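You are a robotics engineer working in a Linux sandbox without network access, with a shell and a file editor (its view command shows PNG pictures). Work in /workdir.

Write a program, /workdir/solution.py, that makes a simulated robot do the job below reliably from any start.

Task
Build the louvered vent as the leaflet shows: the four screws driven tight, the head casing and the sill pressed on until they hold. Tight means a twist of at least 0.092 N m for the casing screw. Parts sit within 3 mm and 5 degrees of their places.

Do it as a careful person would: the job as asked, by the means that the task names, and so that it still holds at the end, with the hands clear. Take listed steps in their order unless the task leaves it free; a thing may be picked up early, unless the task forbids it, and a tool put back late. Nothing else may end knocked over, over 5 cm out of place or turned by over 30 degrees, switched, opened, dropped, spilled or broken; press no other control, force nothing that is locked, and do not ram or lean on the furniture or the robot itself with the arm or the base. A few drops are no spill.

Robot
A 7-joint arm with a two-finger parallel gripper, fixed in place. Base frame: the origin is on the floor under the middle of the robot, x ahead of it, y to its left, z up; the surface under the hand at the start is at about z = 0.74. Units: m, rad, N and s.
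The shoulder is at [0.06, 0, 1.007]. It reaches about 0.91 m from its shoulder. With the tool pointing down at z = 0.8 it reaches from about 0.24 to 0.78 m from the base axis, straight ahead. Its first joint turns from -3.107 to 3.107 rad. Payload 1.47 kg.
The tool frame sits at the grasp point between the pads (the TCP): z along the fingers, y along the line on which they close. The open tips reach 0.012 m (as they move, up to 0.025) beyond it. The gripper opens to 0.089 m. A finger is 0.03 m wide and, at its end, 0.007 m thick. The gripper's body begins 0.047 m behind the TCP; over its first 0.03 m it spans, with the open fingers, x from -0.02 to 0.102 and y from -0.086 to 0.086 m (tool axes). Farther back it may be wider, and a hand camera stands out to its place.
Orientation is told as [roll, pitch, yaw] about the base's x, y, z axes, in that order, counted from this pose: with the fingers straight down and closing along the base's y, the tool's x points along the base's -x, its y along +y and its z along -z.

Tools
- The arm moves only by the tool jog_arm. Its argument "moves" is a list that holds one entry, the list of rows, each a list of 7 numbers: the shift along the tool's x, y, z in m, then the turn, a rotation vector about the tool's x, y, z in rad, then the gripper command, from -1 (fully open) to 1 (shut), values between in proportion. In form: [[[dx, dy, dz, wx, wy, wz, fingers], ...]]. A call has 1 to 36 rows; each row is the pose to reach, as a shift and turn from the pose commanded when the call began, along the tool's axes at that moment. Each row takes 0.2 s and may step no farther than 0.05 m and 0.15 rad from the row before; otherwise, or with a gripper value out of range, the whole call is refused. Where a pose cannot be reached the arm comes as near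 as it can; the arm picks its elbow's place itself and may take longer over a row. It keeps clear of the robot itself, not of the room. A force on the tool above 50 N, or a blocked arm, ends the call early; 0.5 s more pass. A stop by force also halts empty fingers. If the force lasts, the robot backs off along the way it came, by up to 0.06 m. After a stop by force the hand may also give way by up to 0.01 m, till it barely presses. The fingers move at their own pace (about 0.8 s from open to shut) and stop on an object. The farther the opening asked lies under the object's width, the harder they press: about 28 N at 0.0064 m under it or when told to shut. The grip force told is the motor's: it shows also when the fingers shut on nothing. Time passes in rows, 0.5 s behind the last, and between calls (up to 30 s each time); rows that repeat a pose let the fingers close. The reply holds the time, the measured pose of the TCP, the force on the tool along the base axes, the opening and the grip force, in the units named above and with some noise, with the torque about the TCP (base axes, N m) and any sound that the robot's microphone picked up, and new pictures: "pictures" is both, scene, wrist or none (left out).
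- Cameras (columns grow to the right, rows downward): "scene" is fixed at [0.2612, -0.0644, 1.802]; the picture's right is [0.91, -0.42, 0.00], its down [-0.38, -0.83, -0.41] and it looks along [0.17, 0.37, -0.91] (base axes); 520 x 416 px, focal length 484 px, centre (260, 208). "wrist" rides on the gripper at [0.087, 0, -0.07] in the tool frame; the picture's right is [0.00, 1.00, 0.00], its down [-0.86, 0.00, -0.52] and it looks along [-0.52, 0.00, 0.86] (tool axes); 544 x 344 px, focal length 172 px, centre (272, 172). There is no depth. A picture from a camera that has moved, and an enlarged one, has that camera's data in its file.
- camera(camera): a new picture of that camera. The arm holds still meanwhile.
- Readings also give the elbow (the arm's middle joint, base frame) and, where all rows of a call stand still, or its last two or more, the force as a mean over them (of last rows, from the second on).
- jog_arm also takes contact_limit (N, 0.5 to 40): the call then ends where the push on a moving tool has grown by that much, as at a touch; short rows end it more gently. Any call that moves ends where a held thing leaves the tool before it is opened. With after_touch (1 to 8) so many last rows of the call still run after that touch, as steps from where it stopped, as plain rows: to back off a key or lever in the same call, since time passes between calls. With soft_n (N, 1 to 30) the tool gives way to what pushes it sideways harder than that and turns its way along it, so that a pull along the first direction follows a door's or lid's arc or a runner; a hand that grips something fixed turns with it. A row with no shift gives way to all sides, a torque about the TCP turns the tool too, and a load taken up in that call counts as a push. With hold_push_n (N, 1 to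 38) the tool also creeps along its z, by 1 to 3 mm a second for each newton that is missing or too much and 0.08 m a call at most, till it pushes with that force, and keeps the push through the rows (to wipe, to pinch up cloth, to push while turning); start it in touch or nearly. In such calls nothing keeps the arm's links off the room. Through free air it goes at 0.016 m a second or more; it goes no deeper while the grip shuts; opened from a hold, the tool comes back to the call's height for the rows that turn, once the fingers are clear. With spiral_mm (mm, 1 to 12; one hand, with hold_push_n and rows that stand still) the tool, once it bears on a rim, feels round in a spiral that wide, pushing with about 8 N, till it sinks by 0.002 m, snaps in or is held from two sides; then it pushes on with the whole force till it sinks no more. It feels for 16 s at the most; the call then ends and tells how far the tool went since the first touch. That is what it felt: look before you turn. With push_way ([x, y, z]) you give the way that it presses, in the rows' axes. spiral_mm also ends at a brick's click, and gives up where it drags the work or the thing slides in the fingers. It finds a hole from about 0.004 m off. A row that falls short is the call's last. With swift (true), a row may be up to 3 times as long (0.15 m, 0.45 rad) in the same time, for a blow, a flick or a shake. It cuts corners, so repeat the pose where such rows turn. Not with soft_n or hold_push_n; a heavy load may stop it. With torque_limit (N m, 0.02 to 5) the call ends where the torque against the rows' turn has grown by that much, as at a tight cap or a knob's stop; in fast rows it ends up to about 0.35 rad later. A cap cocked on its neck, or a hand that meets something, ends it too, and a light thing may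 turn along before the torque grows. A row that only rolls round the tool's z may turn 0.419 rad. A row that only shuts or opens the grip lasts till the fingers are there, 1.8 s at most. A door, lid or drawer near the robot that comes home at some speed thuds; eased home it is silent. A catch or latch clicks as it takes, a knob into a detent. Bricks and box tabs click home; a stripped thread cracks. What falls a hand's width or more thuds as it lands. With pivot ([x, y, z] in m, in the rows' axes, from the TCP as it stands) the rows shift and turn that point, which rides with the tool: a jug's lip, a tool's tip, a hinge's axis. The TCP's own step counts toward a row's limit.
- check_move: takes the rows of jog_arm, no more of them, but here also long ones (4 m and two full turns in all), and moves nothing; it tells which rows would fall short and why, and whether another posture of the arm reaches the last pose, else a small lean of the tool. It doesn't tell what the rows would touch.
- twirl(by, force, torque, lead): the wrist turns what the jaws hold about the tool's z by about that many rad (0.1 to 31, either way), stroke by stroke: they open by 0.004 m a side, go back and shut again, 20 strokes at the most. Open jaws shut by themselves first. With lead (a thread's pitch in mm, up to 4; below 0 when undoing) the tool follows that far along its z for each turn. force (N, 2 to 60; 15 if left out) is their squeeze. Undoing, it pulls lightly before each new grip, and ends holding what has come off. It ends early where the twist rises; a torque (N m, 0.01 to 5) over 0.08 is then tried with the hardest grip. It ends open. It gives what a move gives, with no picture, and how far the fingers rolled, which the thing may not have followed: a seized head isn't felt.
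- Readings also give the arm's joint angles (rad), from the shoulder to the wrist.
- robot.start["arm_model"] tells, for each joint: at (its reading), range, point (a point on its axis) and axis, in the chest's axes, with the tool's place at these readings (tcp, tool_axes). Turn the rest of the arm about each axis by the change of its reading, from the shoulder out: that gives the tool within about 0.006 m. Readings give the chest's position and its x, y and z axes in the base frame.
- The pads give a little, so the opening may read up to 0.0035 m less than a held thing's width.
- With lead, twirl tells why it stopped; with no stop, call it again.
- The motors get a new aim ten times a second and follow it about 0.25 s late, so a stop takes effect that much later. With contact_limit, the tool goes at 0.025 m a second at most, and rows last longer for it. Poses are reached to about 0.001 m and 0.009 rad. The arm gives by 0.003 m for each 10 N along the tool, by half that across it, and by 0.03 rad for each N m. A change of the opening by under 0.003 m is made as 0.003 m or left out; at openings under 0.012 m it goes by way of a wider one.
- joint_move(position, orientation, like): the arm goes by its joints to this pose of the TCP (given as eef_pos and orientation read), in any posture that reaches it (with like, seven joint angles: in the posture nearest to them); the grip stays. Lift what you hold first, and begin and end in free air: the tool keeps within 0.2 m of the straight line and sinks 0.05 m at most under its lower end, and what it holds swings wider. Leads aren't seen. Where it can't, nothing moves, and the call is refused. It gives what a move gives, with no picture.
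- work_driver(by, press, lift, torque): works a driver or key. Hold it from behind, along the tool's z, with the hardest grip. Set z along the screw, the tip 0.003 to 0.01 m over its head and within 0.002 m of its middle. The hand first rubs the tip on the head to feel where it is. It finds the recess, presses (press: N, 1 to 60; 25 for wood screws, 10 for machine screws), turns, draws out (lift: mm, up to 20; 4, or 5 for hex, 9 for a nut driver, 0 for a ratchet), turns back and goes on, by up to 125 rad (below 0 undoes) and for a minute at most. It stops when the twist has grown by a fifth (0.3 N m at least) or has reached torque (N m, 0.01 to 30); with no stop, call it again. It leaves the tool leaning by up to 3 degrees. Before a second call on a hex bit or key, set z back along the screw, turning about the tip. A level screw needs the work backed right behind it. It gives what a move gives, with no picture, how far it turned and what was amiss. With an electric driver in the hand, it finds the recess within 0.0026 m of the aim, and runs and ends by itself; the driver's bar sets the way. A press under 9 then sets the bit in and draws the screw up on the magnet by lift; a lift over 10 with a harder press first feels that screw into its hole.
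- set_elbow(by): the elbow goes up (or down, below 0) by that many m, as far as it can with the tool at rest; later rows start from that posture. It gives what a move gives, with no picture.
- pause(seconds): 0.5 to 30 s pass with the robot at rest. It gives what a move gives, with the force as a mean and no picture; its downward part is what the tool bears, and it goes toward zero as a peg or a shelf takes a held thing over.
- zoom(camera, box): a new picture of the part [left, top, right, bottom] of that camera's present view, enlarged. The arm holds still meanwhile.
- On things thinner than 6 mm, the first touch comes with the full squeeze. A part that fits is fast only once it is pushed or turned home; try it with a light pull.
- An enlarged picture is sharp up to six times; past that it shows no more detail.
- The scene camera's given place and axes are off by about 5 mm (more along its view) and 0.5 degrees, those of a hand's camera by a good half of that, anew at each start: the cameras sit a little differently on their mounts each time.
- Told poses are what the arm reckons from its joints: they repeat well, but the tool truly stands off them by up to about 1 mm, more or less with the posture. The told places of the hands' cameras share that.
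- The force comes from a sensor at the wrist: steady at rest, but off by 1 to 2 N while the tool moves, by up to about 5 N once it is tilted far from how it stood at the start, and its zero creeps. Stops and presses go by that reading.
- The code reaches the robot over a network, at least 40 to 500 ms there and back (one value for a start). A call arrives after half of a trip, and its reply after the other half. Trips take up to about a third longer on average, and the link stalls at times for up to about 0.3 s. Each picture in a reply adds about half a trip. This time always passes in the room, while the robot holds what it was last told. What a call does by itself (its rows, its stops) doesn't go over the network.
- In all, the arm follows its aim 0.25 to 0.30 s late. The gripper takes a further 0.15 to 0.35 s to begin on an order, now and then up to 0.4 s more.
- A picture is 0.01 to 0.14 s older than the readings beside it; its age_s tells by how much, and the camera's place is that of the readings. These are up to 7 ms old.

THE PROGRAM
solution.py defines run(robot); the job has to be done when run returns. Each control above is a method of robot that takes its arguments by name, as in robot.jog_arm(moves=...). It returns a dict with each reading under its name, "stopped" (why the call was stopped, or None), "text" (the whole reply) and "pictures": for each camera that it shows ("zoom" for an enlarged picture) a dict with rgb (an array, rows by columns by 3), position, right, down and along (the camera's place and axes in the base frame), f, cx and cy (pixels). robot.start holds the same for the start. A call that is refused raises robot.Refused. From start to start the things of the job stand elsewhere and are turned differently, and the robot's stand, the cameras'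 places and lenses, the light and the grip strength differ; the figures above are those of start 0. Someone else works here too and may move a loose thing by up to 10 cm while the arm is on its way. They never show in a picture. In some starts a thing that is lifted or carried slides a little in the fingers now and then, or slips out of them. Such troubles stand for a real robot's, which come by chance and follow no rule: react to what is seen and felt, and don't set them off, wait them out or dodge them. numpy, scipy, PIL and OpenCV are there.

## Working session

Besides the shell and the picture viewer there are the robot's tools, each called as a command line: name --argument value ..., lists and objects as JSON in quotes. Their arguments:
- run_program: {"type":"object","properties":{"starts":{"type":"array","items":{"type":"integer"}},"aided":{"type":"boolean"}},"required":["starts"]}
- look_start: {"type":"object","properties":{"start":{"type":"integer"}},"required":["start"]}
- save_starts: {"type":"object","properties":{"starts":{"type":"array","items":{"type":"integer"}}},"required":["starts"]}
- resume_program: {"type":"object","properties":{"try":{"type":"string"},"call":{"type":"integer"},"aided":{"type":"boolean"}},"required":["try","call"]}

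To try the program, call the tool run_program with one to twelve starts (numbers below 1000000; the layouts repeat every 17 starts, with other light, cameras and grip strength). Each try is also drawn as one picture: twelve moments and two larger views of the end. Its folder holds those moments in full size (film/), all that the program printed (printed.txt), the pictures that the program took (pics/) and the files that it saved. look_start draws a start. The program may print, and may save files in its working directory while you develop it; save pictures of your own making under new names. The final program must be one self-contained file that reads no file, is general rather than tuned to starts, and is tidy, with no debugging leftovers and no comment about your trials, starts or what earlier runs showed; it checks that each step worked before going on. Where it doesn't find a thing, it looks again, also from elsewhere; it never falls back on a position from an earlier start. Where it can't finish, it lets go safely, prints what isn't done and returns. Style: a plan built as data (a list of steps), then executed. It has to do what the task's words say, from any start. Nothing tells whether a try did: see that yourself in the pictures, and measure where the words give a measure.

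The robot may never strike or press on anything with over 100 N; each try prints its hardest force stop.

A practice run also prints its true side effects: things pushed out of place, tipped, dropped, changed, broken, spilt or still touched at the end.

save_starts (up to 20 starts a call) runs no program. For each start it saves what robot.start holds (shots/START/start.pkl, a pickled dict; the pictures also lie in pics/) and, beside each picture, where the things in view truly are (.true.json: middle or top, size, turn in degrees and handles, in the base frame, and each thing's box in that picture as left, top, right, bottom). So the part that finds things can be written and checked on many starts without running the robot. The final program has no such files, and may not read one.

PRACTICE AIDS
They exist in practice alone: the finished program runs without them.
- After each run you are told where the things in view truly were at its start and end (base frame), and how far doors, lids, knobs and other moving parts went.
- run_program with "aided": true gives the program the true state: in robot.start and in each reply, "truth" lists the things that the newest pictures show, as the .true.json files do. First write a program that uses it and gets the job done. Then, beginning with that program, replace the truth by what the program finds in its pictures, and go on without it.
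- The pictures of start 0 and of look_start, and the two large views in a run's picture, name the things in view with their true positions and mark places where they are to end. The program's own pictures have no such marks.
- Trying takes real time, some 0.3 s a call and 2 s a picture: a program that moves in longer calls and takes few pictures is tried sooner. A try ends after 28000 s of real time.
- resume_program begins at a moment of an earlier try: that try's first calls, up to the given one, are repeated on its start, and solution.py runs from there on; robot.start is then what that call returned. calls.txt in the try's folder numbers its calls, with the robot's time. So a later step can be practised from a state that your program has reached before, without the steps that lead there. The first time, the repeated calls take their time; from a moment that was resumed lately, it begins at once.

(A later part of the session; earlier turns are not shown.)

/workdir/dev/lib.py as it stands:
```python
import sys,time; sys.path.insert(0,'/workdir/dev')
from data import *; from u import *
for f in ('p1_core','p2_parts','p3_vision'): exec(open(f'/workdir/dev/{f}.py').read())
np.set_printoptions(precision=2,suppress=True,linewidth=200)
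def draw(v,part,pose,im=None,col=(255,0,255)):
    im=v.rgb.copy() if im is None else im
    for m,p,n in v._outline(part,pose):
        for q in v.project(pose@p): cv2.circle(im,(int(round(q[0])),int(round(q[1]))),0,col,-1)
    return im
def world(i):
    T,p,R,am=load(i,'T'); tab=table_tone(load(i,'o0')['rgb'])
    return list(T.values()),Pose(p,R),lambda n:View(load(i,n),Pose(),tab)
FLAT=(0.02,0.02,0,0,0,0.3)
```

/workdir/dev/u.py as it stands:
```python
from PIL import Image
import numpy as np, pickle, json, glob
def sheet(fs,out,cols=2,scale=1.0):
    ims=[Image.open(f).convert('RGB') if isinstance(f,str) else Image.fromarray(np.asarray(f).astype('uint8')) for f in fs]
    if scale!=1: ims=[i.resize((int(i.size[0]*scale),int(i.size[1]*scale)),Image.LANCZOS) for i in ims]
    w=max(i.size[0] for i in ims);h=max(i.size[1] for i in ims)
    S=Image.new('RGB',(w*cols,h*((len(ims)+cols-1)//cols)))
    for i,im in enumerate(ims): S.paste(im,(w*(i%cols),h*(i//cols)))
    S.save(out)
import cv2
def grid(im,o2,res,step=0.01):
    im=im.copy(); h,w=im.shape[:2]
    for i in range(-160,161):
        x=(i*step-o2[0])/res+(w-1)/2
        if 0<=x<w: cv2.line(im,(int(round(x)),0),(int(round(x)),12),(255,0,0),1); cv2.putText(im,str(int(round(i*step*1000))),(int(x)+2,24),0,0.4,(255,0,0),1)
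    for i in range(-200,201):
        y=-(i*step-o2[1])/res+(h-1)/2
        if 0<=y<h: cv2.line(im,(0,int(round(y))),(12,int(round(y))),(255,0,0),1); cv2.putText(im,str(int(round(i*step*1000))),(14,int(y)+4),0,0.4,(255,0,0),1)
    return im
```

```bash
cd /workdir/dev; sed -n 1,290p p5_job.py
```

```text
# ---------------------------------------------------------------- the job

# Where to look for loose parts, in the frame's axes; the nearest to a part's usual side comes first.
STATIONS = np.array([(0, -190, 0), (300, -150, 0), (380, 30, 0), (-330, -100, 0)]) * MM
# For each loose part: the search's step and least score, and the picture's half width.
SEARCH = {CASING: (3 * MM, 0.35, 0.27), SILL: (3 * MM, 0.35, 0.22), HEAD: (3 * MM, 0.35, 0.22),
          SCREW: (MM, 0.24, 0.125)}
DOWN_GROOVE = unit((-1, 0, -1))
SCREW_LEAN = 55 * DEG
CORNER = 13 * MM


class Job(Worker):
    def __init__(self, robot):
        super().__init__(robot)
        self.tries = 0
        self.frame = self.rack = self.driver = None
        self.sightings = []
        self.leads = {part: [] for part in SEARCH}
        self.holes, self.heads = {}, {}

    # ---- getting to know the place

    def find_frame(self):
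        scene = camera_of(self.arm.robot.start["pictures"]["scene"])
        model = self.arm.model
        yaw = model.outward(scene.p + scene.z * (TABLE - scene.p[2]) / scene.z[2])
        yaw += (0, 0.35, -0.35, 0.8, -0.8)[self.tries % 5]
        spot = self.on_table(model.shoulder) + 0.48 * heading(yaw)
        self.look_down(spot, 0.455, yaw, 8 * DEG)
        score, frame = self.eye.whole().search(FRAME.faces, spot, 0.5, 4 * MM)[0]
        if score < 0.3:
            raise Trouble("the frame is not in view")
        if frame.y @ (frame.p - model.shoulder) < 0:
            frame = frame @ Pose(R=turn(Z * np.pi))
        self.frame, self.sightings = frame, []
        self.look_down(frame @ (FRAME_HEIGHT * Z), 0.38)
        if self.sight_holes(14 * MM) < 3:
            raise Trouble("what looked like the frame has no screw holes")
        self.settle_frame()

    def sight_holes(self, reach):
        """Note where the frame's screw holes show from here. Tells how many did."""
        count = len(self.sightings)
        for hole in SCREW_HOLES:
            view = self.eye.look(self.frame @ hole)
            pixel = view.hole(self.frame @ hole, 4.2 * MM, reach) if view.shows(self.frame @ hole) else None
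            if pixel is not None:
                self.sightings.append((view, hole, pixel))
        return len(self.sightings) - count

    def settle_frame(self):
        self.frame, miss = self.eye.calibrate(self.sightings, self.frame)
        self.table = self.frame.p[2]
        self.room.put("frame", self.frame, (-165, 165, -82, 82, 0, 50), (-180, 180, -96, 96, 0, 12),
                      *((u - 3, u + 3, v - 3, v + 3, 50, 58) for u, v in PEGS))
        self.room.put("leaflet", self.frame @ Pose((0, 98 * MM, 0), turn(-26.8 * DEG * X)), (-400, 190, 0, 60, 0, 300))
        self.room.put("leaflet's foot", self.frame, (-400, 190, 98, 500, 0, 10))
        return miss

    def find_driver(self):
        """Find the electric driver by the cross on its top, and the stand by the hand driver beside it."""
        spots = [self.frame @ (u * MM, v * MM, 0) for u, v in ((280, 100), (300, -50), (430, 100), (150, 150))]
        for spot in ([self.on_table(self.driver.p)] if self.driver else []) + spots:
            for _ in range(2):
                self.look_down(spot + 0.227 * Z, 0.26, slant=20 * DEG)
                view = self.eye.look(spot + 0.227 * Z, 0.14)
                score, pose = view.search(DRIVER.faces, spot, 0.14, MM)[0]
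                if score < 0.2:
                    break
                pose, share = self.eye.look((pose + DRIVER_FOOT * Z) @ DRIVER.corners).fit(
                    DRIVER, pose + DRIVER_FOOT * Z, (5 * MM, 5 * MM, MM, 0.02, 0.02, 0.2), 4 * MM)
                if share > 0.6:
                    self.driver = pose
                    return self.place_stand(view)
                spot = self.on_table(pose.p)
        raise Trouble("the electric driver was not found")

    def place_stand(self, view):
        foot = self.on_table(self.driver.p)
        score, other = view.search(HAND_DRIVER_FACES, foot, 0.1, MM)[0]
        beside = other.p - foot
        if score > 0.3 and 0.06 < np.linalg.norm(beside) < 0.11:
            stand = Pose(foot, axes_from(Z, beside))
            self.room.put("stand", stand, (-55, 139, -35, 35, 0, 70))
            self.room.put("hand driver", other, (-18, 18, -18, 18, 0, 198))
        else:
            self.room.put("stand", Pose(foot, self.frame.R), (-55, 139, -90, 90, 0, 70))
            self.room.put("hand driver", Pose(foot, self.frame.R), (45, 100, -70, 70, 0, 198))
        self.room.put("driver", self.driver, (-22, 22, -22, 22, 60, 221))
        self.room.drop("unseen")

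    def calibrate(self):
        """Learn how the camera truly sits from the frame's screw holes, seen from several sides."""
        middle = self.frame @ (FRAME_HEIGHT * Z)
        yaw = self.arm.model.outward(middle)
        for swing, slant, distance in ((80, -10, 0.27), (40, 25, 0.3), (0, 0, 0.22), (-40, 25, 0.3), (-80, -10, 0.27)):
            self.look_down(middle, distance, yaw + swing * DEG, slant * DEG)
            self.sight_holes(10 * MM)
            miss = self.settle_frame()
        if len(self.sightings) < 12 or miss > 0.5 * MM:
            raise Trouble("the frame's holes could not be measured")

    def find_rack(self):
        for station in np.roll(STATIONS, 1 - self.tries, 0)[:2]:
            spot = self.frame @ station
            self.look_down(spot, 0.42)
            score, pose = self.eye.look(spot, 0.26).search(RACK.faces, spot, 0.2, 3 * MM)[0]
            if score < 0.25:
                continue
            self.look_down(pose.p + 0.06 * Z, 0.3)
            view = self.eye.look(pose @ RACK.corners, 0.03)
            pose = view.search(RACK.faces, pose.p, 0.16, 2 * MM)[0][1]
            pose, share = view.fit(RACK, pose, FLAT, 6 * MM)
            if share > 0.3:
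                self.rack = pose
                self.room.put("rack", pose, (-80, 80, -135, 135, 0, 64))
                return
        raise Trouble("the rack of slats was not found")

    # ---- loose parts

    def sight(self, part, spot, count):
        """Likely poses of a part on the free table round a spot, from where the camera is."""
        step, least, span = SEARCH[part]
        found = self.eye.look(spot, span).search(part.faces, spot, span, step, count, max(part.width, 0.03))
        return [pose for score, pose in found if score > least and self.room.clearance(pose.p + 3 * MM * Z, skip=["table"]) > 0]

    def spots_for(self, part):
        """Places where a part was seen: earlier, and then in a survey of the table."""
        leads = self.leads[part]
        while leads:
            yield leads.pop(0)
        for station in STATIONS if part is CASING else np.roll(STATIONS, -1, 0):
            spot = self.frame @ station
            self.look_down(spot, 0.45)
            tiles = [(u, v, 0) for u in (-0.11, 0.11) for v in (-0.06, 0.1)] if part is SCREW else [(0, 0, 0)]
            for tile in tiles:
                for pose in self.sight(part, spot + self.frame.R @ tile, 4 if part is SCREW else 2):
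                    if all(np.linalg.norm(pose.p - lead) > 0.02 for lead in leads):
                        leads.append(pose.p)
            while leads:
                yield leads.pop(0)

    def find(self, part):
        """The pose of a loose part, and what lies round it."""
        for spot in self.spots_for(part):
            self.look_down(spot, 0.33)
            for pose in sorted(self.sight(part, spot, 3), key=lambda pose: np.linalg.norm(pose.p - spot) > 0.03):
                view = self.eye.look(pose @ part.corners)
                pose, share = max((view.fit(part, way, FLAT, 4 * MM) for way in (pose, pose @ part.end_for_end)),
                                  key=lambda fit: fit[1])
                if share > 0.55:
                    return pose, Ground(self.eye.look(pose.p, Ground.SPAN), pose.p, part, pose)
        raise Trouble(f"no {part.name} was found")

    def approach(self, part, pose, grip, gap):
        """Hover over a grip and look once more. Gives the part's pose and the grip as they are now."""
        self.leads[part].insert(0, self.on_table(pose.p))
        self.arm.set_gap(gap)
        self.travel(grip + 0.045 * Z)
        now, share = self.eye.look(pose @ part.corners).fit(part, pose, FLAT, 3 * MM)
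        if share < 0.4:
            raise Trouble(f"the {part.name} is no longer where it was")
        return now, now @ pose.inv() @ grip

    def take_bar(self, part, depth, offsets):
        """Take a casing or the sill across its width, the fingertips a depth above its foot."""
        pose, ground = self.find(part)
        gaps = ((0, part.width + 0.016), (0.15, part.width + 0.008))
        options = [(cost + rank * 0.1 + abs(lean), (grasp(pose @ (side * offset * MM, 0, depth + abs(lean) * CORNER), pose.yaw + (side < 0) * np.pi, lean, part.width), gap))
                   for side in (1, -1) for rank, offset in enumerate(offsets) for cost, gap in gaps for lean in (0, 0.3)]
        grip, gap = self.choose(options, f"take the {part.name}", lambda option: self.merit(*option, ["table"], ground))
        pose, grip = self.approach(part, pose, grip, gap)
        self.glide(grip + 0.035 * Z)
        if self.feel(grip) > 3 * MM or not self.shut_on(part, self.arm.tool.inv() @ pose, part.width - 4 * MM, part.width + 3 * MM):
            self.rise(0.05)
            raise Trouble(f"the fingers missed the {part.name}")
        self.hold.p[1] = 0
        self.leads[part].pop(0)
        self.rise(0.06)

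    def seat(self, places):
        """Lower the held part onto its pegs, in one of the poses that are right for it, and let go."""
        part = self.part
        options = [(abs(roll) * 4, place @ Pose(R=turn(X * roll)))
                   for place in places for roll in np.array([0, 3, -3, 5, -5, 8, -8]) * DEG]
        place = self.choose(options, f"set down the {part.name}",
                            lambda pose: self.merit(pose @ self.hold.inv(), part.width + 0.012, ["frame"]))
        self.travel(place @ self.hold.inv() + 0.035 * Z)
        self.refit()
        for du, dv in ((0, 0), (1.5, 0), (-1.5, 0), (0, 1.5), (0, -1.5), (3, 0), (-3, 0)):
            goal = place @ self.hold.inv() + self.frame.R @ (du * MM, dv * MM, 0)
            self.glide(goal + 11 * MM * Z)
            short = self.feel(goal - 2 * MM * Z, step=2 * MM) - 2 * MM
            while short > 2.5 * MM and self.arm.force[2] < 8:
                self.arm.move(self.arm.aim - 1.5 * MM * Z)
                short = self.arm.tool.p[2] - goal.p[2]
            if short <= 2.5 * MM:
                self.let_go(part.width + 0.012)
                return self.rise(0.045)
            self.rise(6 * MM)
        self.rise(0.03)
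        raise Trouble(f"the {part.name} does not go onto its pegs")

    # ---- slats

    def slat_pose(self, groove, depth):
        """The pose of a slat whose lower edge is a depth into a groove."""
        mouth = Pose((GROOVE_MOUTHS[groove], 0, FRAME_HEIGHT), axes_from(-DOWN_GROOVE, Y))
        return self.frame @ (mouth + depth * DOWN_GROOVE)

    def take_slat(self, slot, groove):
        def merit(option):
            pose, grip = option
            hold = grip.inv() @ pose
            return min(self.merit(grip, 0.018, ["rack"]),
                       *(self.merit(self.slat_pose(groove, depth) @ hold.inv(), 0.014, ["frame"]) for depth in (-0.025, 0.028)))

        poses = [self.rack @ Pose.flat(0, RACK_SLOTS[slot], SLAT_FOOT, yaw) for yaw in (0, np.pi)]
        options = [(abs(lean - 20) / 100, (pose, grasp(pose @ (45 * MM * Z), pose.yaw, lean * DEG, SLAT.width)))
                   for pose in poses for lean in (20, 10, 30, 0, 40)]
        pose, grip = self.choose(options, "take a slat", merit)
        self.arm.set_gap(0.018)
        self.travel(grip + 0.04 * Z)
        self.glide(grip + 0.022 * Z)
        if self.feel(grip) > 4 * MM or not self.shut_on(SLAT, self.arm.tool.inv() @ pose, 4.5 * MM, 9 * MM):
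            self.rise(0.04)
            raise Trouble("the fingers missed the slat")
        self.hold.p[1] = 0
        self.rise(0.075)

    def fit_slat(self, groove):
        if self.part is not SLAT:
            self.take_slat(groove, groove)
        depth = 0.028 if groove < 8 else 0.022
        self.travel(self.slat_pose(groove, -0.025) @ self.hold.inv())
        self.refit()
        for along, across in ((0, 0), (0, 1.5), (0, -1.5), (2, 0), (-2, 0), (4, 0), (-4, 0)):
            shifted = Pose((along * MM, across * MM, 0)) @ self.hold.inv()
            self.glide(self.slat_pose(groove, -8 * MM) @ shifted)
            if self.feel(self.slat_pose(groove, depth) @ shifted) < depth - 15 * MM:
                break
        else:
            self.glide(self.slat_pose(groove, -0.025) @ shifted)
            raise Trouble("the slat does not go into its grooves")
        self.let_go(13.5 * MM)
        self.glide(self.slat_pose(groove, depth - 0.03) @ shifted)

    def push_slat(self, groove):
        """Push a slat down its grooves with shut fingers, and feel that it is home."""
        home = self.slat_pose(groove, GROOVE_LENGTH)
        top = ((0, 0.03, -0.03)[self.tries % 3], 0, SLAT.height)
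        options = [(abs(lean - 20) / 100, home @ grasp(top, 0, lean * DEG, 0, -CORNER, -23 * DEG))
                   for lean in (20, 10, 30, 0, 40)]
        goal = self.choose(options, "push the slat",
                           lambda pose: min(self.merit(pose + out * home.z, MM, ["frame"]) for out in (0, 0.05)))
        self.arm.set_gap(0)
        self.travel(goal + 0.05 * home.z)
        short = self.feel(goal - 5 * MM * home.z, 6) - 5 * MM
        self.glide(goal + 0.04 * home.z)
        if abs(short) > 3 * MM:
            raise Trouble("the slat is not home in its grooves")

    # ---- casings

    def fit_casing(self, v):
        if self.part is not CASING:
            self.take_bar(CASING, MM, (15, 25, 5, 40))
        self.seat([self.frame @ Pose.flat(0, v * MM, FRAME_HEIGHT, yaw) for yaw in (0, np.pi)])
        self.room.put(f"frame's casing {v}", self.frame, (-144, 144, v - 16, v + 16, 50, 63))

    def check_casing(self, v):
        """Measure a casing's two screw holes, which have to lie over the frame's."""
        for screw in np.flatnonzero(SCREW_HOLES[:, 1] * v > 0):
            place = self.frame @ (SCREW_HOLES[screw] + CASING.height * Z)
            self.look_down(place, 0.2, slant=0.2 * self.tries)
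            view = self.eye.look(place)
            pixel = view.hole(place, 5.4 * MM, 3 * MM)
            if pixel is None or np.linalg.norm(view.at_height(pixel, place[2]) - place) > 2 * MM:
                raise Trouble("the casing's hole is not over the frame's")
            self.holes[screw] = view.at_height(pixel, place[2])

    # ---- screws

    @staticmethod
    def screw_grip(pose):
        """The grip on a screw's head that leaves its shank free."""
```

```bash
cd /workdir/dev; sed -n 290,560p p5_job.py
```

```text
        """The grip on a screw's head that leaves its shank free."""
        return grasp(pose.p, pose.yaw, SCREW_LEAN, SCREW.width, -CORNER)

    def pinch_screw(self, pose, grip, gap, least):
        pose, grip = self.approach(SCREW, pose, grip, gap)
        self.glide(grip + 8 * MM * Z)
        short = self.feel(grip - 3 * MM * Z, 2, 2 * MM) - 3 * MM
        touch = self.arm.tool
        self.arm.move(self.arm.aim + MM * Z)
        hold = self.arm.tool.inv() @ (pose + (touch.p[2] - grip.p[2]) * Z)
        if short > 3.5 * MM or not self.shut_on(SCREW, hold, least, 11 * MM):
            self.rise(0.04)
            raise Trouble("the fingers missed the screw")
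        self.hold.p[1] = 0
        self.leads[SCREW].pop(0)
        self.rise(0.05)

    def take_screw(self):
        """Take a screw by its head; one that lies awkwardly is first laid down where there is room."""
        for _ in range(3):
            pose, ground = self.find(SCREW)
            merit = lambda option: self.merit(*option, ["table"], ground)
            direct = best_of([(0, (self.screw_grip(pose), 0.02)), (0.2, (self.screw_grip(pose), 0.015))], merit)
            if direct and merit(direct) > 0.3:
                return self.pinch_screw(pose, *direct, 6.5 * MM)
            options = []
            for skew in np.array([0, 20, -20, 40, -40]) * DEG:
                for yaw in (pose.yaw + skew, pose.yaw + skew + np.pi):
                    for lean in np.array([0, 20, -20, 40, 55]) * DEG:
                        for edge in [-CORNER * np.sign(lean)] if lean else [0, -0.01, 0.01]:
                            for gap in (0.02, 0.014):
                                grip = grasp(pose.p, yaw, lean, SCREW.width, edge)
                                cost = 0.6 * abs(skew) + 0.2 * abs(lean) + 5 * abs(edge) + 20 * (0.02 - gap)
                                options.append((cost, (grip, gap + 0.04 * abs(np.sin(skew)) * np.cos(lean) ** 2)))
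            self.pinch_screw(pose, *self.choose(options, "take the screw", merit), 3 * MM)
            self.lay_down()
        raise Trouble("the screw does not come to lie where it can be taken")

    def lay_down(self):
        """Lay the held part on a free stretch of the table in front of the frame."""
        part, middle = self.part, self.frame @ STATIONS[0]
        self.look_down(middle, 0.36)
        ground = Ground(self.eye.look(middle, Ground.SPAN), middle)
        gap = self.grip_gap + 0.01

        def merit(pose):
            room = ground.clearance(pose @ part.bulk, 0) / (0.04 if part is SCREW else 0.01)
            if room < 0.3 or not ground.bears(pose @ (part.bulk * (1.5 if part is SCREW else 1))):
                return -1.0
            later = self.merit(self.screw_grip(pose), 0.02, ["table"], ground) if part is SCREW else 1.0
            return min(room, later, self.merit(pose @ self.hold.inv(), gap, ["table"], ground))

        options = [(np.hypot(u, v), self.frame @ Pose.flat(*(STATIONS[0] + (u, v, 0)), yaw))
                   for u in (0, 0.05, -0.05, 0.1, -0.1) for v in (0.01, -0.02, 0.04) for yaw in np.arange(8) * np.pi / 4]
        pose = self.choose(options, f"lay down the {part.name}", merit)
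        goal = pose @ self.hold.inv()
        self.travel(goal + 0.045 * Z)
        self.glide(goal + 0.012 * Z)
        self.feel(goal - 2 * MM * Z, 2.5, 2 * MM)
        self.let_go(gap)
        self.rise(0.045)
        if part in self.leads:
            self.leads[part].insert(0, pose.p)

    def stand_screw(self, screw):
        if self.part is not SCREW:
            self.take_screw()
        hole = self.holes[screw]

        def tool_for(upright):
            return upright @ (self.hold @ SCREW_TIP).inv()

        options = [(abs(swing) / 10, Pose(hole, axes_from(heading(self.arm.model.outward(hole) + swing), -Z)))
                   for swing in np.arange(-6, 6) * np.pi / 6]
        upright = self.choose(options, "stand the screw", lambda pose: self.merit(tool_for(pose), 0.02, ["frame"]))
        self.travel(tool_for(upright) + 0.025 * Z)
        self.refit(3 * MM)
        grid = sorted(((a, b) for a in range(-3, 4) for b in range(-1, 2)), key=lambda ab: np.hypot(ab[0], 1.7 * ab[1]))
        for along, across in grid:
            goal = tool_for(upright) + 1.2 * MM * (along * upright.z + across * upright.y)
            self.glide(goal + 4 * MM * Z)
            if self.feel(goal - 7 * MM * Z, 2.5, MM) < 3 * MM:
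                break
            self.glide(self.arm.aim + (goal.p[2] + 4 * MM - self.arm.aim.p[2]) * Z)
        else:
            self.rise(0.03)
            self.lay_down()
            raise Trouble("the screw does not go into its hole")
        self.let_go(0.02)
        self.glide(self.arm.aim - 0.04 * self.arm.aim.z)
        self.room.put(f"screw {screw}", Pose(hole), (-5, 5, -5, 5, 0, 16))
        self.look_down(hole + SCREW_STANDS * Z, 0.2)
        head, share = self.eye.look(hole + SCREW_STANDS * Z).fit(STANDING_HEAD, Pose(hole), (2 * MM, 2 * MM, 0, 0, 0, 0), 2 * MM)
        if share < 0.6:
            self.room.drop(f"screw {screw}")
            raise Trouble("the screw does not stand in its hole")
        self.heads[screw] = head.p

    def take_driver(self):
        self.find_driver()
        options = [(abs(skew) * 2 + abs(lean + 40) / 60, grasp(self.driver @ (0.195 * Z), self.driver.yaw + side * np.pi / 2 + skew, lean * DEG, DRIVER.width, 0))
                   for side in range(4) for skew in np.array([0, 5, -5, 10, -10]) * DEG for lean in (-40, -50, -30)]
        options = [(cost, Pose(self.driver @ (0.195 * Z), grip.R)) for cost, grip in options]
        grip = self.choose(options, "take the driver", lambda grip: min(self.merit(grip + rise * Z, 0.07, ["driver"]) for rise in (0, 0.09)))
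        self.arm.set_gap(0.07)
        self.travel(grip - 0.08 * grip.z)
        pose, share = self.eye.look(self.driver @ DRIVER.corners).fit(DRIVER, self.driver, (3 * MM, 3 * MM, MM, 0.02, 0.02, 0.1), 4 * MM)
        if share < 0.5:
            raise Trouble("the driver is no longer where it was")
        grip, self.driver = grip + (pose.p - self.driver.p) * (1, 1, 0), pose
        hold = grip.inv() @ Pose(pose.p, axes_from(Z, grip.x))
        if self.feel(grip) > 4 * MM or not self.shut_on(DRIVER, hold, 38 * MM, 46 * MM):
            self.glide(grip - 0.08 * grip.z)
            raise Trouble("the fingers missed the driver")
        self.room.drop("driver")
        self.glide(self.arm.aim + 0.09 * Z, step=0.01)

    def hover_driver(self, point, skip):
        """Bring the held driver upright over a point. Gives the driver's pose with its tip at the point."""
        yaw = (self.arm.aim @ self.hold).yaw
        options = [(abs(swing) / 10, Pose.flat(*point, yaw + swing)) for swing in np.arange(-12, 12) * np.pi / 12]
        pose = self.choose(options, "bring the driver there", lambda pose: self.merit(pose @ self.hold.inv(), skip=skip))
        self.travel(pose @ self.hold.inv() + 0.035 * Z)
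        self.refit()
        return pose

    def drive_screw(self, screw):
        if self.part is not DRIVER:
            self.take_driver()
        pose = self.hover_driver(self.heads[screw], ["frame", f"screw {screw}"])
        goal = pose @ self.hold.inv()
        self.glide(goal + 0.024 * Z, step=0.01)
        self.eye.look(pose.p + 0.015 * Z)
        height = self.feel(goal + 8 * MM * Z, 3, 2 * MM) + 8 * MM
        twist = self.arm.moment[2]
        clicked = False
        for push in (8, 10, 10, 10, 10, 12, 12):
            self.arm.move(self.arm.aim, hold=9, hold_push_n=push, push_way=[float(v) for v in self.arm.aim.R.T @ -Z])
            clicked = self.arm.heard("click")
            if clicked:
                break
        depth = self.arm.tool.p[2] - goal.p[2]
        tip = self.arm.aim @ self.hold.p
        self.arm.move(self.arm.aim + 3 * MM * Z)
        for _ in range(10):
            if abs(self.arm.moment[2] - twist) < 0.06:
                break
            self.arm.move(Pose(tip) @ Pose(R=turn(Z * 0.015)) @ Pose(-tip) @ self.arm.aim)
        self.glide(self.arm.aim + 0.03 * Z, step=0.005)
        print("drive", height, depth, clicked)
        if not clicked or depth > 3 * MM:
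            raise Trouble("the screw is not tight")
        self.room.drop(f"screw {screw}")

    def return_driver(self):
        mouth = self.on_table(self.driver.p) + STAND_HEIGHT * Z
        pose = self.hover_driver(mouth, ["stand"])
        goal = pose @ self.hold.inv()
        self.eye.look(mouth, 0.02)
        self.glide(goal + 8 * MM * Z)
        short = self.feel(goal - (STAND_HEIGHT - DRIVER_FOOT + 3 * MM) * Z, 3)
        print("return", short)
        if short > 8 * MM:
            self.rise(0.07)
            raise Trouble("the driver does not go into its stand")
        self.let_go(0.07)
        self.glide(self.arm.aim - 0.08 * self.arm.aim.z)
        self.room.put("driver", self.driver, (-22, 22, -22, 22, 60, 221))

    # ---- the sill and the head casing

    def fit_sill(self):
        if self.part is not SILL:
            self.take_bar(SILL, 10 * MM, (10, 20, 0, 35, -15, 50, -35, 65, -50, -65))
        self.seat([self.frame @ Pose.flat(-0.156, 0, FRAME_HEIGHT, yaw) for yaw in (np.pi / 2, -np.pi / 2)])
        self.room.put("sill", self.frame, (-168, -144, -98, 98, 50, 78))

    def fit_head(self):
        if self.part is not HEAD:
            self.take_bar(HEAD, 3 * MM, (8, 0, 20, 35, -15, 50, -35))
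        self.seat([self.frame @ Pose.flat(0.1644, 0, FRAME_HEIGHT, -np.pi / 2)])
        self.room.put("head casing", self.frame, (144, 185, -98, 98, 50, 81))

    def press(self, part, u):
        """Press a part that sits on its pegs till it snaps home."""
        top = self.frame @ (u * MM, 0, FRAME_HEIGHT + part.height)
        options = [(abs(swing) / 10, grasp(top, self.frame.yaw + np.pi / 2 + swing, 0, 0)) for swing in np.arange(-3, 4) * np.pi / 6]
        goal = self.choose(options, f"press the {part.name}", lambda pose: self.merit(pose, MM, ["frame", part.name]))
        self.travel(goal + 0.025 * Z)
        self.arm.set_gap(0)
        self.glide(goal + 0.01 * Z)
        high = self.feel(goal - 4 * MM * Z, step=2 * MM) - 4 * MM
        snapped = False
        for push in (24, 28, 32, 36):
            self.arm.move(self.arm.aim, hold=4, hold_push_n=push)
            snapped = self.arm.heard("snap")
            if snapped:
                break
        print("press", high, push, snapped)
        self.glide(goal + 0.025 * Z)
        if not snapped:
            raise Trouble(f"the {part.name} did not snap home")

    def stand_clear(self):
        self.look_down(self.frame.p, 0.42)
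        self.eye.look(self.frame @ FRAME.corners, 0.03)

    def recover(self):
        self.arm.move(self.arm.aim + 0.02 * Z, contact_limit=10)


TRIES = 4
PLAN = [
    ("find the frame", Job.find_frame),
    ("find the drivers", Job.find_driver),
    ("measure the frame", Job.calibrate),
    ("find the slats", Job.find_rack),
    *[step for groove in range(9) for step in ((f"slat {groove + 1}", Job.fit_slat, groove),
                                               (f"push slat {groove + 1} home", Job.push_slat, groove))],
    ("far side casing", Job.fit_casing, 74),
    ("check the far side casing", Job.check_casing, 74),
    ("near side casing", Job.fit_casing, -74),
    ("check the near side casing", Job.check_casing, -74),
    *[(f"stand screw {screw + 1}", Job.stand_screw, screw) for screw in range(4)],
    *[(f"drive screw {screw + 1}", Job.drive_screw, screw) for screw in range(4)],
    ("put the driver back", Job.return_driver),
    ("set the sill on", Job.fit_sill),
    ("press the sill", Job.press, SILL, -156),
    ("set the head casing on", Job.fit_head),
    ("press the head casing", Job.press, HEAD, 156),
    ("stand clear", Job.stand_clear),
]


def carry_out(job, step):
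    """Do one step of the plan, trying again where it fails. Tells whether it was done."""
    what, action, *arguments = step
    for job.tries in range(TRIES):
        try:
            action(job, *arguments)
            return True
        except (Trouble, job.arm.robot.Refused) as trouble:
            print(f"{what}: {trouble}")
            job.recover()
    return False


def run(robot):
    job = Job(robot)
    for index, step in enumerate(PLAN):
        if not carry_out(job, step):
            print("Not done:", ", ".join(what for what, *_ in PLAN[index:]))
            return
    print("The vent is built.")
```

```bash
cd /workdir/dev; cat mk.py wrap.py lg.py v.sh; ls /workdir /workdir/dev
```

```text
"""mk.py [final] | [stop=STEP] [from=RUNDIR:STEP]"""
import sys,pickle,glob
src=''.join(open(f).read() for f in sorted(glob.glob('/workdir/dev/p[0-9]_*.py')))
a=dict((x.split('=',1)+[''])[:2] for x in sys.argv[1:])
if 'final' not in a:
    src+=open('/workdir/dev/wrap.py').read()
    res=None
    if 'from' in a:
        d,what=a['from'].split(':'); d=glob.glob(f'/workdir/runs/{d}*')[0]
        n,state=pickle.load(open(d+'/log.pkl','rb'))[1][what]; res=pickle.dumps((what,n,state)); print('resume',d,'call',n)
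    src+=f'STOP={a.get("stop")!r}\nRESUME={res!r}\n'
    if 'extra' in a: src+=open(a['extra']).read()
open('/workdir/solution.py','w').write(src); compile(src,'s','exec')


# ======== debug wrapper (not part of the final program)
import pickle, time, copyreg, os
np.set_printoptions(precision=1, suppress=True, linewidth=200)
LOG=[]; TXT=[]; STATE={}
def note(*a):
    TXT.append(f'[{Proxy.n}] '+' '.join(str(x) for x in a))
_print=print
def print(*a):
    note('PRINT',*a); _print(f'[{Proxy.n}]',*a)
class Proxy:
    n=0; last=None; truth=None
    def __init__(s,r): s._r=r; s.start=r.start; s.Refused=r.Refused
    def __getattr__(s,name):
        f=getattr(s._r,name)
        def call(**k):
            r=f(**k); Proxy.n+=1; Proxy.last=r
            if name in('zoom','camera'): Proxy.truth=r.get('truth')
            else:
                heard=[l for l in r['text'].split('\n') if l.startswith('heard')]
                if r.get('stopped') or heard or 'hold_push_n' in k: note('   ',name,{a:b for a,b in k.items() if a not in('moves','push_way')},'stop:',(r.get('stopped') or '').replace('the force on the tool changed by as much as was asked; the commanded pose now lies on the row\'s line, as far along as the tool got','touch'),heard,'F',r.get('force'),'M',r.get('moment'),'gap',r.get('finger_gap'),'z',r['eef_pos'][2])
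            return r
        return call
def PP(p): return (p.p,p.R)
def vinfo(v): return dict(n=v.n,cam=PP(v.camera),told=PP(v.told),table=v.table_,hand=v.hand_,truth=v.truth)
_vi=View.__init__
def vi(s,picture,correction,table,hand=()):
    _vi(s,picture,correction,table,hand); s.n=Proxy.n; s.table_=table; s.hand_=hand; s.truth=Proxy.truth
    LOG.append(dict(kind='view',step=STATE.get('what'),**vinfo(s)))
View.__init__=vi
def uv(p):
    j=STATE['job']; return ((j.frame.local(p) if j.frame else p)*1000)
_fit=View.fit
def fit(s,part,pose,play,reach):
    out,share=_fit(s,part,pose,play,reach); d=pose.inv()@out
    note('   fit',part.name,'share %.2f'%share,'at',uv(out.p),'d',d.p*1000,np.degrees(turn_of(d.R)))
    LOG.append(dict(kind='fit',step=STATE.get('what'),part=part.name,pose=PP(pose),out=PP(out),play=play,reach=reach,share=share,held=STATE['job'].part is part,**vinfo(s)))
    return out,share
View.fit=fit
_search=View.search
def search(s,faces,middle,span,step,count=1,spacing=0.03):
    r=_search(s,faces,middle,span,step,count,spacing)
    note('   search',faces[0][0],[('%.2f'%a,*np.round(uv(p.p)[:2]).astype(int).tolist()) for a,p in r])
    LOG.append(dict(kind='search',step=STATE.get('what'),faces=faces,middle=middle,span=span,stepsize=step,found=[(a,PP(p)) for a,p in r],**vinfo(s)))
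    return r
View.search=search
_hole=View.hole
def hole(s,place,diameter,reach):
    r=_hole(s,place,diameter,reach)
    note('   hole',None if r is None else uv(s.at_height(r,place[2])))
    LOG.append(dict(kind='hole',step=STATE.get('what'),place=place,diameter=diameter,reach=reach,pixel=r,**vinfo(s)))
    return r
View.hole=hole
_cal=Eye.calibrate
def cal(s,*a):
    r=_cal(s,*a); note('   cal',s.correction.p*1000,np.degrees(turn_of(s.correction.R))*10,'frame',r[0].p*1000,'%.2f'%np.degrees(r[0].yaw),'miss %.2f'%(r[1]*1000)); return r
Eye.calibrate=cal
_follow=Arm.follow
def follow(s,poses,*a,**k):
    r=_follow(s,poses,*a,**k)
    if r and 'contact_limit' not in k and 'hold_push_n' not in k:
        note('   FOLLOW',r,'q',np.round(s.q*100),'want',np.round(s.model.posture(poses[-1])*100) if s.model.posture(poses[-1]) is not None else None,'off',s.tool.gap_to(poses[-1]),s.reply['text'][:200].replace('\n',' | '))
    return r
Arm.follow=follow
_unwind=Arm.unwind
def unwind(s):
    q=s.q; t=s.reply.get('t'); _unwind(s); note('   UNWIND',q,s.q,'took',s.reply['t']-(t or 0))
Arm.unwind=unwind
_feel=Worker.feel
def feel(s,goal,*a,**k):
    r=_feel(s,goal,*a,**k); note('   feel short %.1f'%(r*1000),'tcp',uv(s.arm.tool.p),'q',s.arm.q); return r
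Worker.feel=feel
_shut=Worker.shut_on
def shut(s,part,*a):
    r=_shut(s,part,*a); note('   shut',part.name,r,'%.1f'%(s.arm.gap*1000),'tool z',np.round(s.frame.R.T@s.arm.tool.z*100)); return r
Worker.shut_on=shut
PARTS={k:v for k,v in list(globals().items()) if isinstance(v,Part)}
class Pk(pickle.Pickler):
    def persistent_id(s,o):
        for k,v in PARTS.items():
            if o is v: return k
        if isinstance(o,Proxy): return 'robot'
        if isinstance(o,type) and o.__name__ in globals() and o.__module__==Pose.__module__: return o.__name__
        if isinstance(o,View): return 'none'
class Un(pickle.Unpickler):
    def persistent_load(s,k): return STATE['robot'] if k=='robot' else None if k=='none' else globals()[k]
def flat_state(o):
    if isinstance(o,Part): return ('#part',[k for k,v in PARTS.items() if v is o][0])
    if isinstance(o,Proxy): return ('#robot',)
    if isinstance(o,View): return None
    if type(o).__name__ in ('Pose','Arm','Eye','Room','Job','Kinematics'):
        return ('#obj',type(o).__name__,{k:flat_state(v) for k,v in o.__dict__.items() if not(type(o).__name__=='Eye' and k=='arm') and k!='reply'})
    if isinstance(o,dict): return ('#dict',[(flat_state(k),flat_state(v)) for k,v in o.items()])
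    if isinstance(o,list): return [flat_state(v) for v in o]
    if isinstance(o,tuple): return ('#tuple',[flat_state(v) for v in o])
    return o
def unflat(o):
    if isinstance(o,list): return [unflat(v) for v in o]
    if isinstance(o,tuple):
        if o[0]=='#part': return PARTS[o[1]]
        if o[0]=='#robot': return STATE['robot']
        if o[0]=='#dict': return {unflat(k):unflat(v) for k,v in o[1]}
        if o[0]=='#tuple': return tuple(unflat(v) for v in o[1])
        x=object.__new__(globals()[o[1]]); x.__dict__.update({k:unflat(v) for k,v in o[2].items()}); return x
    return o
SAVED={}
_carry=carry_out
def carry_out(job,step):
    STATE['job']=job; STATE['what']=step[0]
    SAVED[step[0]]=(Proxy.n,flat_state(job))
    note('==',step[0],'t',job.arm.reply.get('t'))
    if step[0]==STOP: return False
    return _carry(job,step)
_run=run
def run(robot):
    global PLAN,Job
    robot=STATE['robot']=Proxy(robot)
    if RESUME:
        what,n,state=pickle.loads(RESUME); Proxy.n=n
        job=unflat(state); job.eye.arm=job.arm; job.arm.reply={'text':''}
        PLAN=PLAN[[s[0] for s in PLAN].index(what):]
        cls=Job
        for k,v in EXTRA.items(): job.__dict__.setdefault(k,v)
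        cls.__new__=lambda c,*a:job; cls.__init__=lambda s,*a:None
    try: _run(robot)
    finally:
        open('log.txt','w').write('\n'.join(TXT)+'\n'); pickle.dump((LOG,SAVED),open('log.pkl','wb'))
EXTRA={}
import sys,glob,json,pickle,time; sys.path.insert(0,'/workdir/dev')
from u import *
for f in sorted(glob.glob('/workdir/dev/p[0-9]_*.py')): exec(open(f).read())
np.set_printoptions(precision=1,suppress=True,linewidth=200)
PARTS={v.name:v for v in list(globals().values()) if isinstance(v,Part)}
class Run:
    def __init__(s,name):
        s.d=sorted(glob.glob(f'/workdir/runs/{name}*'),key=len)[0]; s.log,s.saved=pickle.load(open(s.d+'/log.pkl','rb'))
        fs=sorted([f for f in glob.glob(s.d+'/pics/*.png') if not f.split('/')[-1].startswith('000')],key=lambda f:int(f.split('/')[-1].split('_')[0]))
        vs=[e for e in s.log if e['kind']=='view']; s.file=dict(zip([e['n'] for e in vs],fs[len(fs)-len(vs):])); s.views={e['n']:e for e in vs}
    def view(s,n):
        e=s.views[n]; f=s.file[n]; P=json.load(open(f[:-3]+'json')); P['rgb']=np.array(Image.open(f).convert('RGB'))
        return View(P,Pose(*e['told']).inv()@Pose(*e['cam']),e['table'],e['hand'])
    def of(s,kind,**k): return [e for e in s.log if e['kind']==kind and all(e.get(a)==b for a,b in k.items())]
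    def truth(s,n,name): return [t for t in s.views[n]['truth'] or [] if name in t['name']]
    def pic(s,n):
        v=s.view(n); im=v.rgb.copy()
        for e in s.log:
            if e['n']!=n: continue
            if e['kind']=='fit':
                draw(v,PARTS[e['part']],Pose(*e['out']),im); cv2.putText(im,'%.2f'%e['share'],(4,34),0,0.5,(255,255,0),1)
            if e['kind']=='hole' and e['pixel'] is not None: cv2.drawMarker(im,tuple(np.int32(e['pixel']+0.5)),(255,0,255),0,7)
            if e['kind']=='search':
                for a,p in e['found']:
                    q=np.int32(v.project(Pose(*p)@(e['faces'][0][1]*MM*Z))); cv2.circle(im,tuple(q),9,(255,0,255),1); cv2.putText(im,'%.2f'%a,tuple(q+8),0,0.4,(255,255,0),1)
        cv2.putText(im,f"{n} {s.views[n]['step']}",(4,16),0,0.5,(255,255,0),1)
        return im
def draw(v,part,pose,im=None,col=(255,0,255)):
    im=v.rgb.copy() if im is None else im
    for m,p,n in v._outline(part,pose):
        for q in v.project(pose@p): cv2.circle(im,(int(round(q[0])),int(round(q[1]))),0,col,-1)
    return im
if __name__=='__main__' and len(sys.argv)>2:
    import os
    ims=[]
    for a in sys.argv[2:]:
        if '_' in a: r=Run(a)
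        elif '-' in a: lo,hi=map(int,a.split('-')); ims+=[r.pic(n) for n in r.views if lo<=n<=hi]
        else: ims.append(r.pic(int(a)))
    sheet(ims,'/workdir/pics/a.png',int(sys.argv[1]),float(os.environ.get('S',1)))
#!/bin/bash
# v.sh RUN [from-pattern] [lines]: compact view of a run's log
f=$(ls -d /workdir/runs/$1* | awk '{print length, $0}' | sort -n | head -1 | cut -d' ' -f2)/log.txt
sed -n "/${2:-==}/,\$p" $f | sed -E "s/ +/ /g; s/stopped in row [0-9]+: //; s/jog_arm //; s/'//g; s/\[ /[/g; s/ \]/]/g; s/\. / /g; s/\.\]/]/g; s/ q \[.*//" | grep -v "${X:-contact_limit}" | cut -c1-${W:-130} | head -${3:-60}
/workdir:
dev
pics
runs
shots
solution.py
start0

/workdir/dev:
base0.py
cal0.npy
data.py
dbg.py
e1.py
e10.py
e11.py
e12.py
e13.py
e14.py
e15.py
e2.py
e3.py
e4.py
e5.py
e6.py
e7.py
e8.py
e9.py
kin.py
lg.py
lib.py
mk.py
p1_core.py
p2_parts.py
p3_vision.py
p4_room.py
p5_job.py
sh.py
t1.py
t10.py
t11.py
t12.py
t13.py
t14.py
t2.py
t3.py
t4.py
t5.py
t6.py
t7.py
t8.py
t9.py
u.py
v.sh
wrap.py
x_a.py
x_room.py
```

```bash
cd /workdir; ls runs | tail -5; ls runs/031*; W=220 X=zzz dev/v.sh 031_ "== set the sill" 70
```

```text
027_start0
028_start0
029_start0
030_start0
031_start0
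calls.txt
film
film.png
log.pkl
log.txt
pics
printed.txt
solution.py
[523] == set the sill on t 984.0
[526] search dark [(0.66, 351, -145), (0.53, 349, -114)]
[528] search dark [(0.65, 351, -145), (0.54, 349, -114), (0.51, 353, -177)]
[529] fit sill share 0.61 at [349.3 -144.1 0] d [1.5 1.5 0] [0 0 -1.1]
[529] fit sill share 0.61 at [349.3 -144.1 0] d [-1.5 -1.5 0] [0 0 -1.1]
[533] fit sill share 0.61 at [349.1 -144.7 0] d [-0.6 0.2 0] [0 0 0.2]
[535] feel short 0.0 tcp [348.2 -135.2 34.6]
[536] shut sill True 22.8 tool z [0 -0 -100]
[539] fit sill share 0.57 at [-159 -1.4 85.2] d [-2 2.5 -0.4] [-0 5.9 0]
[541] {contact_limit: 4} stop: touch [] F [-0.6, -0.1, 0.1] M [0.06, -0.05, 0.05] gap 0.0228 z 0.8335
[541] feel short 11.8 tcp [-156.2 9.5 94.4]
[549] {contact_limit: 4} stop: touch [] F [-0.2, -0.4, 0.9] M [0.06, -0.1, 0.01] gap 0.0228 z 0.8348
[549] feel short 13.1 tcp [-154.3 9.7 95.7]
[557] {contact_limit: 4} stop: touch [] F [0.2, 0.0, 0.8] M [0.01, 0.0, 0.02] gap 0.0228 z 0.8334
[557] feel short 11.7 tcp [-157.4 9.5 94.3]
[564] {contact_limit: 4} stop: touch [] F [0.0, -0.6, 0.9] M [0.01, 0.01, 0.02] gap 0.0228 z 0.8329
[564] feel short 11.2 tcp [-155.7 11.4 93.8]
[571] {contact_limit: 4} stop: touch [] F [0.3, 0.0, 0.0] M [-0.01, 0.01, 0.05] gap 0.0228 z 0.8298
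[571] feel short 8.1 tcp [-155.6 8.4 90.7]
[577] == press the sill t 1056.1
[581] {contact_limit: 4} stop: touch [] F [0.1, -0.1, 1.4] M [0.0, -0.04, 0.02] gap 0.0 z 0.842
[581] feel short 4.9 tcp [-156 -0.1 102.9]
[582] {hold_push_n: 24} stop: [heard: snap] F [-3.0, -8.0, 22.4] M [-0.35, 0.21, 0.02] gap 0.0 z 0.841
[582] PRINT press 0.0008890413344254423 24 True
[583] FOLLOW fell short
[583] PRINT press the sill: the arm was stopped on its way: fell short
[588] {contact_limit: 4} stop: touch [] F [-0.3, -0.4, 1.1] M [0.03, -0.1, 0.03] gap 0.0 z 0.8411
[588] feel short 4.0 tcp [-156.2 0.5 102]
[589] {hold_push_n: 24} stop: [] F [-5.1, -11.0, 24.5] M [-0.38, 0.13, 0.04] gap 0.0 z 0.841
[590] {hold_push_n: 28} stop: [] F [-6.1, -13.4, 28.9] M [-0.44, 0.18, 0.04] gap 0.0 z 0.8408
[591] {hold_push_n: 32} stop: [] F [-7.1, -15.7, 33.2] M [-0.53, 0.22, 0.05] gap 0.0 z 0.8408
[592] {hold_push_n: 36} stop: [] F [-7.9, -17.2, 36.0] M [-0.56, 0.23, 0.04] gap 0.0 z 0.8408
[592] PRINT press -7.709134879307217e-06 36 False
[593] FOLLOW fell short
[593] PRINT press the sill: the arm was stopped on its way: fell short
[598] {contact_limit: 4} stop: touch [] F [0.1, -0.1, 1.3] M [0.02, -0.06, 0.03] gap 0.0 z 0.841
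[598] feel short 3.9 tcp [-155.6 -0.1 101.9]
[599] {hold_push_n: 24} stop: [] F [-5.6, -12.6, 24.2] M [-0.36, 0.16, 0.04] gap 0.0 z 0.8409
[600] {hold_push_n: 28} stop: [] F [-6.8, -14.8, 28.5] M [-0.44, 0.18, 0.05] gap 0.0 z 0.8408
[601] {hold_push_n: 32} stop: [] F [-7.8, -17.3, 32.8] M [-0.51, 0.23, 0.06] gap 0.0 z 0.8408
[602] {hold_push_n: 36} stop: [] F [-9.4, -18.7, 35.6] M [-0.54, 0.26, 0.03] gap 0.0 z 0.8408
[602] PRINT press -0.00010986127190111506 36 False
[603] FOLLOW fell short
[603] PRINT press the sill: the arm was stopped on its way: fell short
[608] {contact_limit: 4} stop: touch [] F [-0.2, 0.0, 1.1] M [-0.01, -0.06, 0.02] gap 0.0 z 0.8412
[608] feel short 4.1 tcp [-155.7 0.2 102.1]
[609] {hold_push_n: 24} stop: [] F [-6.2, -13.0, 25.4] M [-0.44, 0.17, 0.04] gap 0.0 z 0.841
[610] {hold_push_n: 28} stop: [] F [-6.8, -14.6, 28.4] M [-0.48, 0.2, 0.05] gap 0.0 z 0.841
[611] {hold_push_n: 32} stop: [] F [-8.0, -17.0, 32.7] M [-0.56, 0.24, 0.05] gap 0.0 z 0.841
[612] {hold_push_n: 36} stop: [] F [-9.1, -19.4, 37.1] M [-0.63, 0.26, 0.05] gap 0.0 z 0.841
[612] PRINT press 9.184703243457232e-05 36 False
[613] FOLLOW fell short
[613] PRINT press the sill: the arm was stopped on its way: fell short
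[614] PRINT Not done: press the sill, set the head casing on, press the head casing, stand clear
```

View /workdir/start0/pics/000_scene.png

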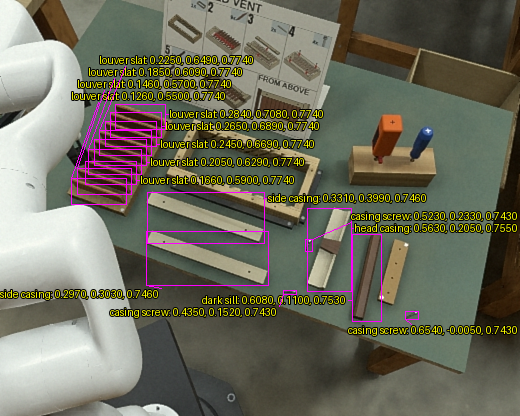

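```bash
cd /workdir/dev; cat data.py; cat t13.py | head -60; cat u.py
```

```text
import pickle,glob,numpy as np
def folder(i): return glob.glob(f'/workdir/runs/02[23]_start{i}')[0]
def load(i,n): return pickle.load(open(f'{folder(i)}/{n}.pkl','rb'))
from lib import *
for i in range(17):
    T,F,V=world(i); t0=time.time(); out=f'{i} '
    S=[t for t in T if 'casing screw' in t['name']]; best={}; false=[]
    for k,(u,w) in enumerate([(0.23,-0.18),(0.47,-0.18),(0.23,0.03),(0.47,0.03)]):
        v=V(f'r{k+1}')
        for s,P in v.search(SCREW.faces,F@np.array([u,w,0]),0.24,0.001,6,0.025):
            c=P@np.array([0.012,0,0.003]); d=[np.linalg.norm(c-t['centre']) for t in S]; j=int(np.argmin(d))
            if d[j]<0.02: best[j]=max(s,best.get(j,0))
            else: false.append((s,*(F.local(c)[:2]*1000)))
    out+=' '.join('%.2f'%b for b in best.values())+f' of {len(S)} | false '+' '.join('%.2f(%d,%d)'%f for f in sorted(false)[::-1][:2])
    v=V('o3'); (s,P),(s2,_)=v.search(RACK.faces,F@np.array([-.3,-.06,0]),0.2,0.002,2,0.015); P2,q=v.fit(RACK,P,FLAT,0.005)
    out+=f' | rack {s:.2f} {s2:.2f} {q:.2f} {F.local(P2.p)[:2]*1000} {((P2.yaw-F.yaw)/DEG+90)%180-90:.1f}'
    D=[t for t in T if 'electric' in t['name']]
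    if D:
        v=V('d1'); c=np.array(D[0]['centre'])*[1,1,0]+F.p*[0,0,1]
        r=v.search(DRIVER.faces,c,0.15,0.0008,2,0.02); b=v.search(HAND_DRIVER_FACES,c,0.15,0.0008,2,0.02)
        out+=f' | drv {r[0][0]:.2f} {r[1][0]:.2f} {(r[0][1].p-c)[:2]*1000} blue {b[0][0]:.2f} {b[1][0]:.2f} {np.linalg.norm(b[0][1].p-c)*1000:.0f}'
    print(out)
from PIL import Image
import numpy as np, pickle, json, glob
def sheet(fs,out,cols=2,scale=1.0):
    ims=[Image.open(f).convert('RGB') if isinstance(f,str) else Image.fromarray(np.asarray(f).astype('uint8')) for f in fs]
    if scale!=1: ims=[i.resize((int(i.size[0]*scale),int(i.size[1]*scale)),Image.LANCZOS) for i in ims]
    w=max(i.size[0] for i in ims);h=max(i.size[1] for i in ims)
    S=Image.new('RGB',(w*cols,h*((len(ims)+cols-1)//cols)))
    for i,im in enumerate(ims): S.paste(im,(w*(i%cols),h*(i//cols)))
    S.save(out)
import cv2
def grid(im,o2,res,step=0.01):
    im=im.copy(); h,w=im.shape[:2]
    for i in range(-160,161):
        x=(i*step-o2[0])/res+(w-1)/2
        if 0<=x<w: cv2.line(im,(int(round(x)),0),(int(round(x)),12),(255,0,0),1); cv2.putText(im,str(int(round(i*step*1000))),(int(x)+2,24),0,0.4,(255,0,0),1)
    for i in range(-200,201):
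        y=-(i*step-o2[1])/res+(h-1)/2
        if 0<=y<h: cv2.line(im,(0,int(round(y))),(12,int(round(y))),(255,0,0),1); cv2.putText(im,str(int(round(i*step*1000))),(14,int(y)+4),0,0.4,(255,0,0),1)
    return im
```

```bash
cd /workdir/dev; python3 lg.py 2 031_ 528 529 533 539
```

```text
(no output)
```

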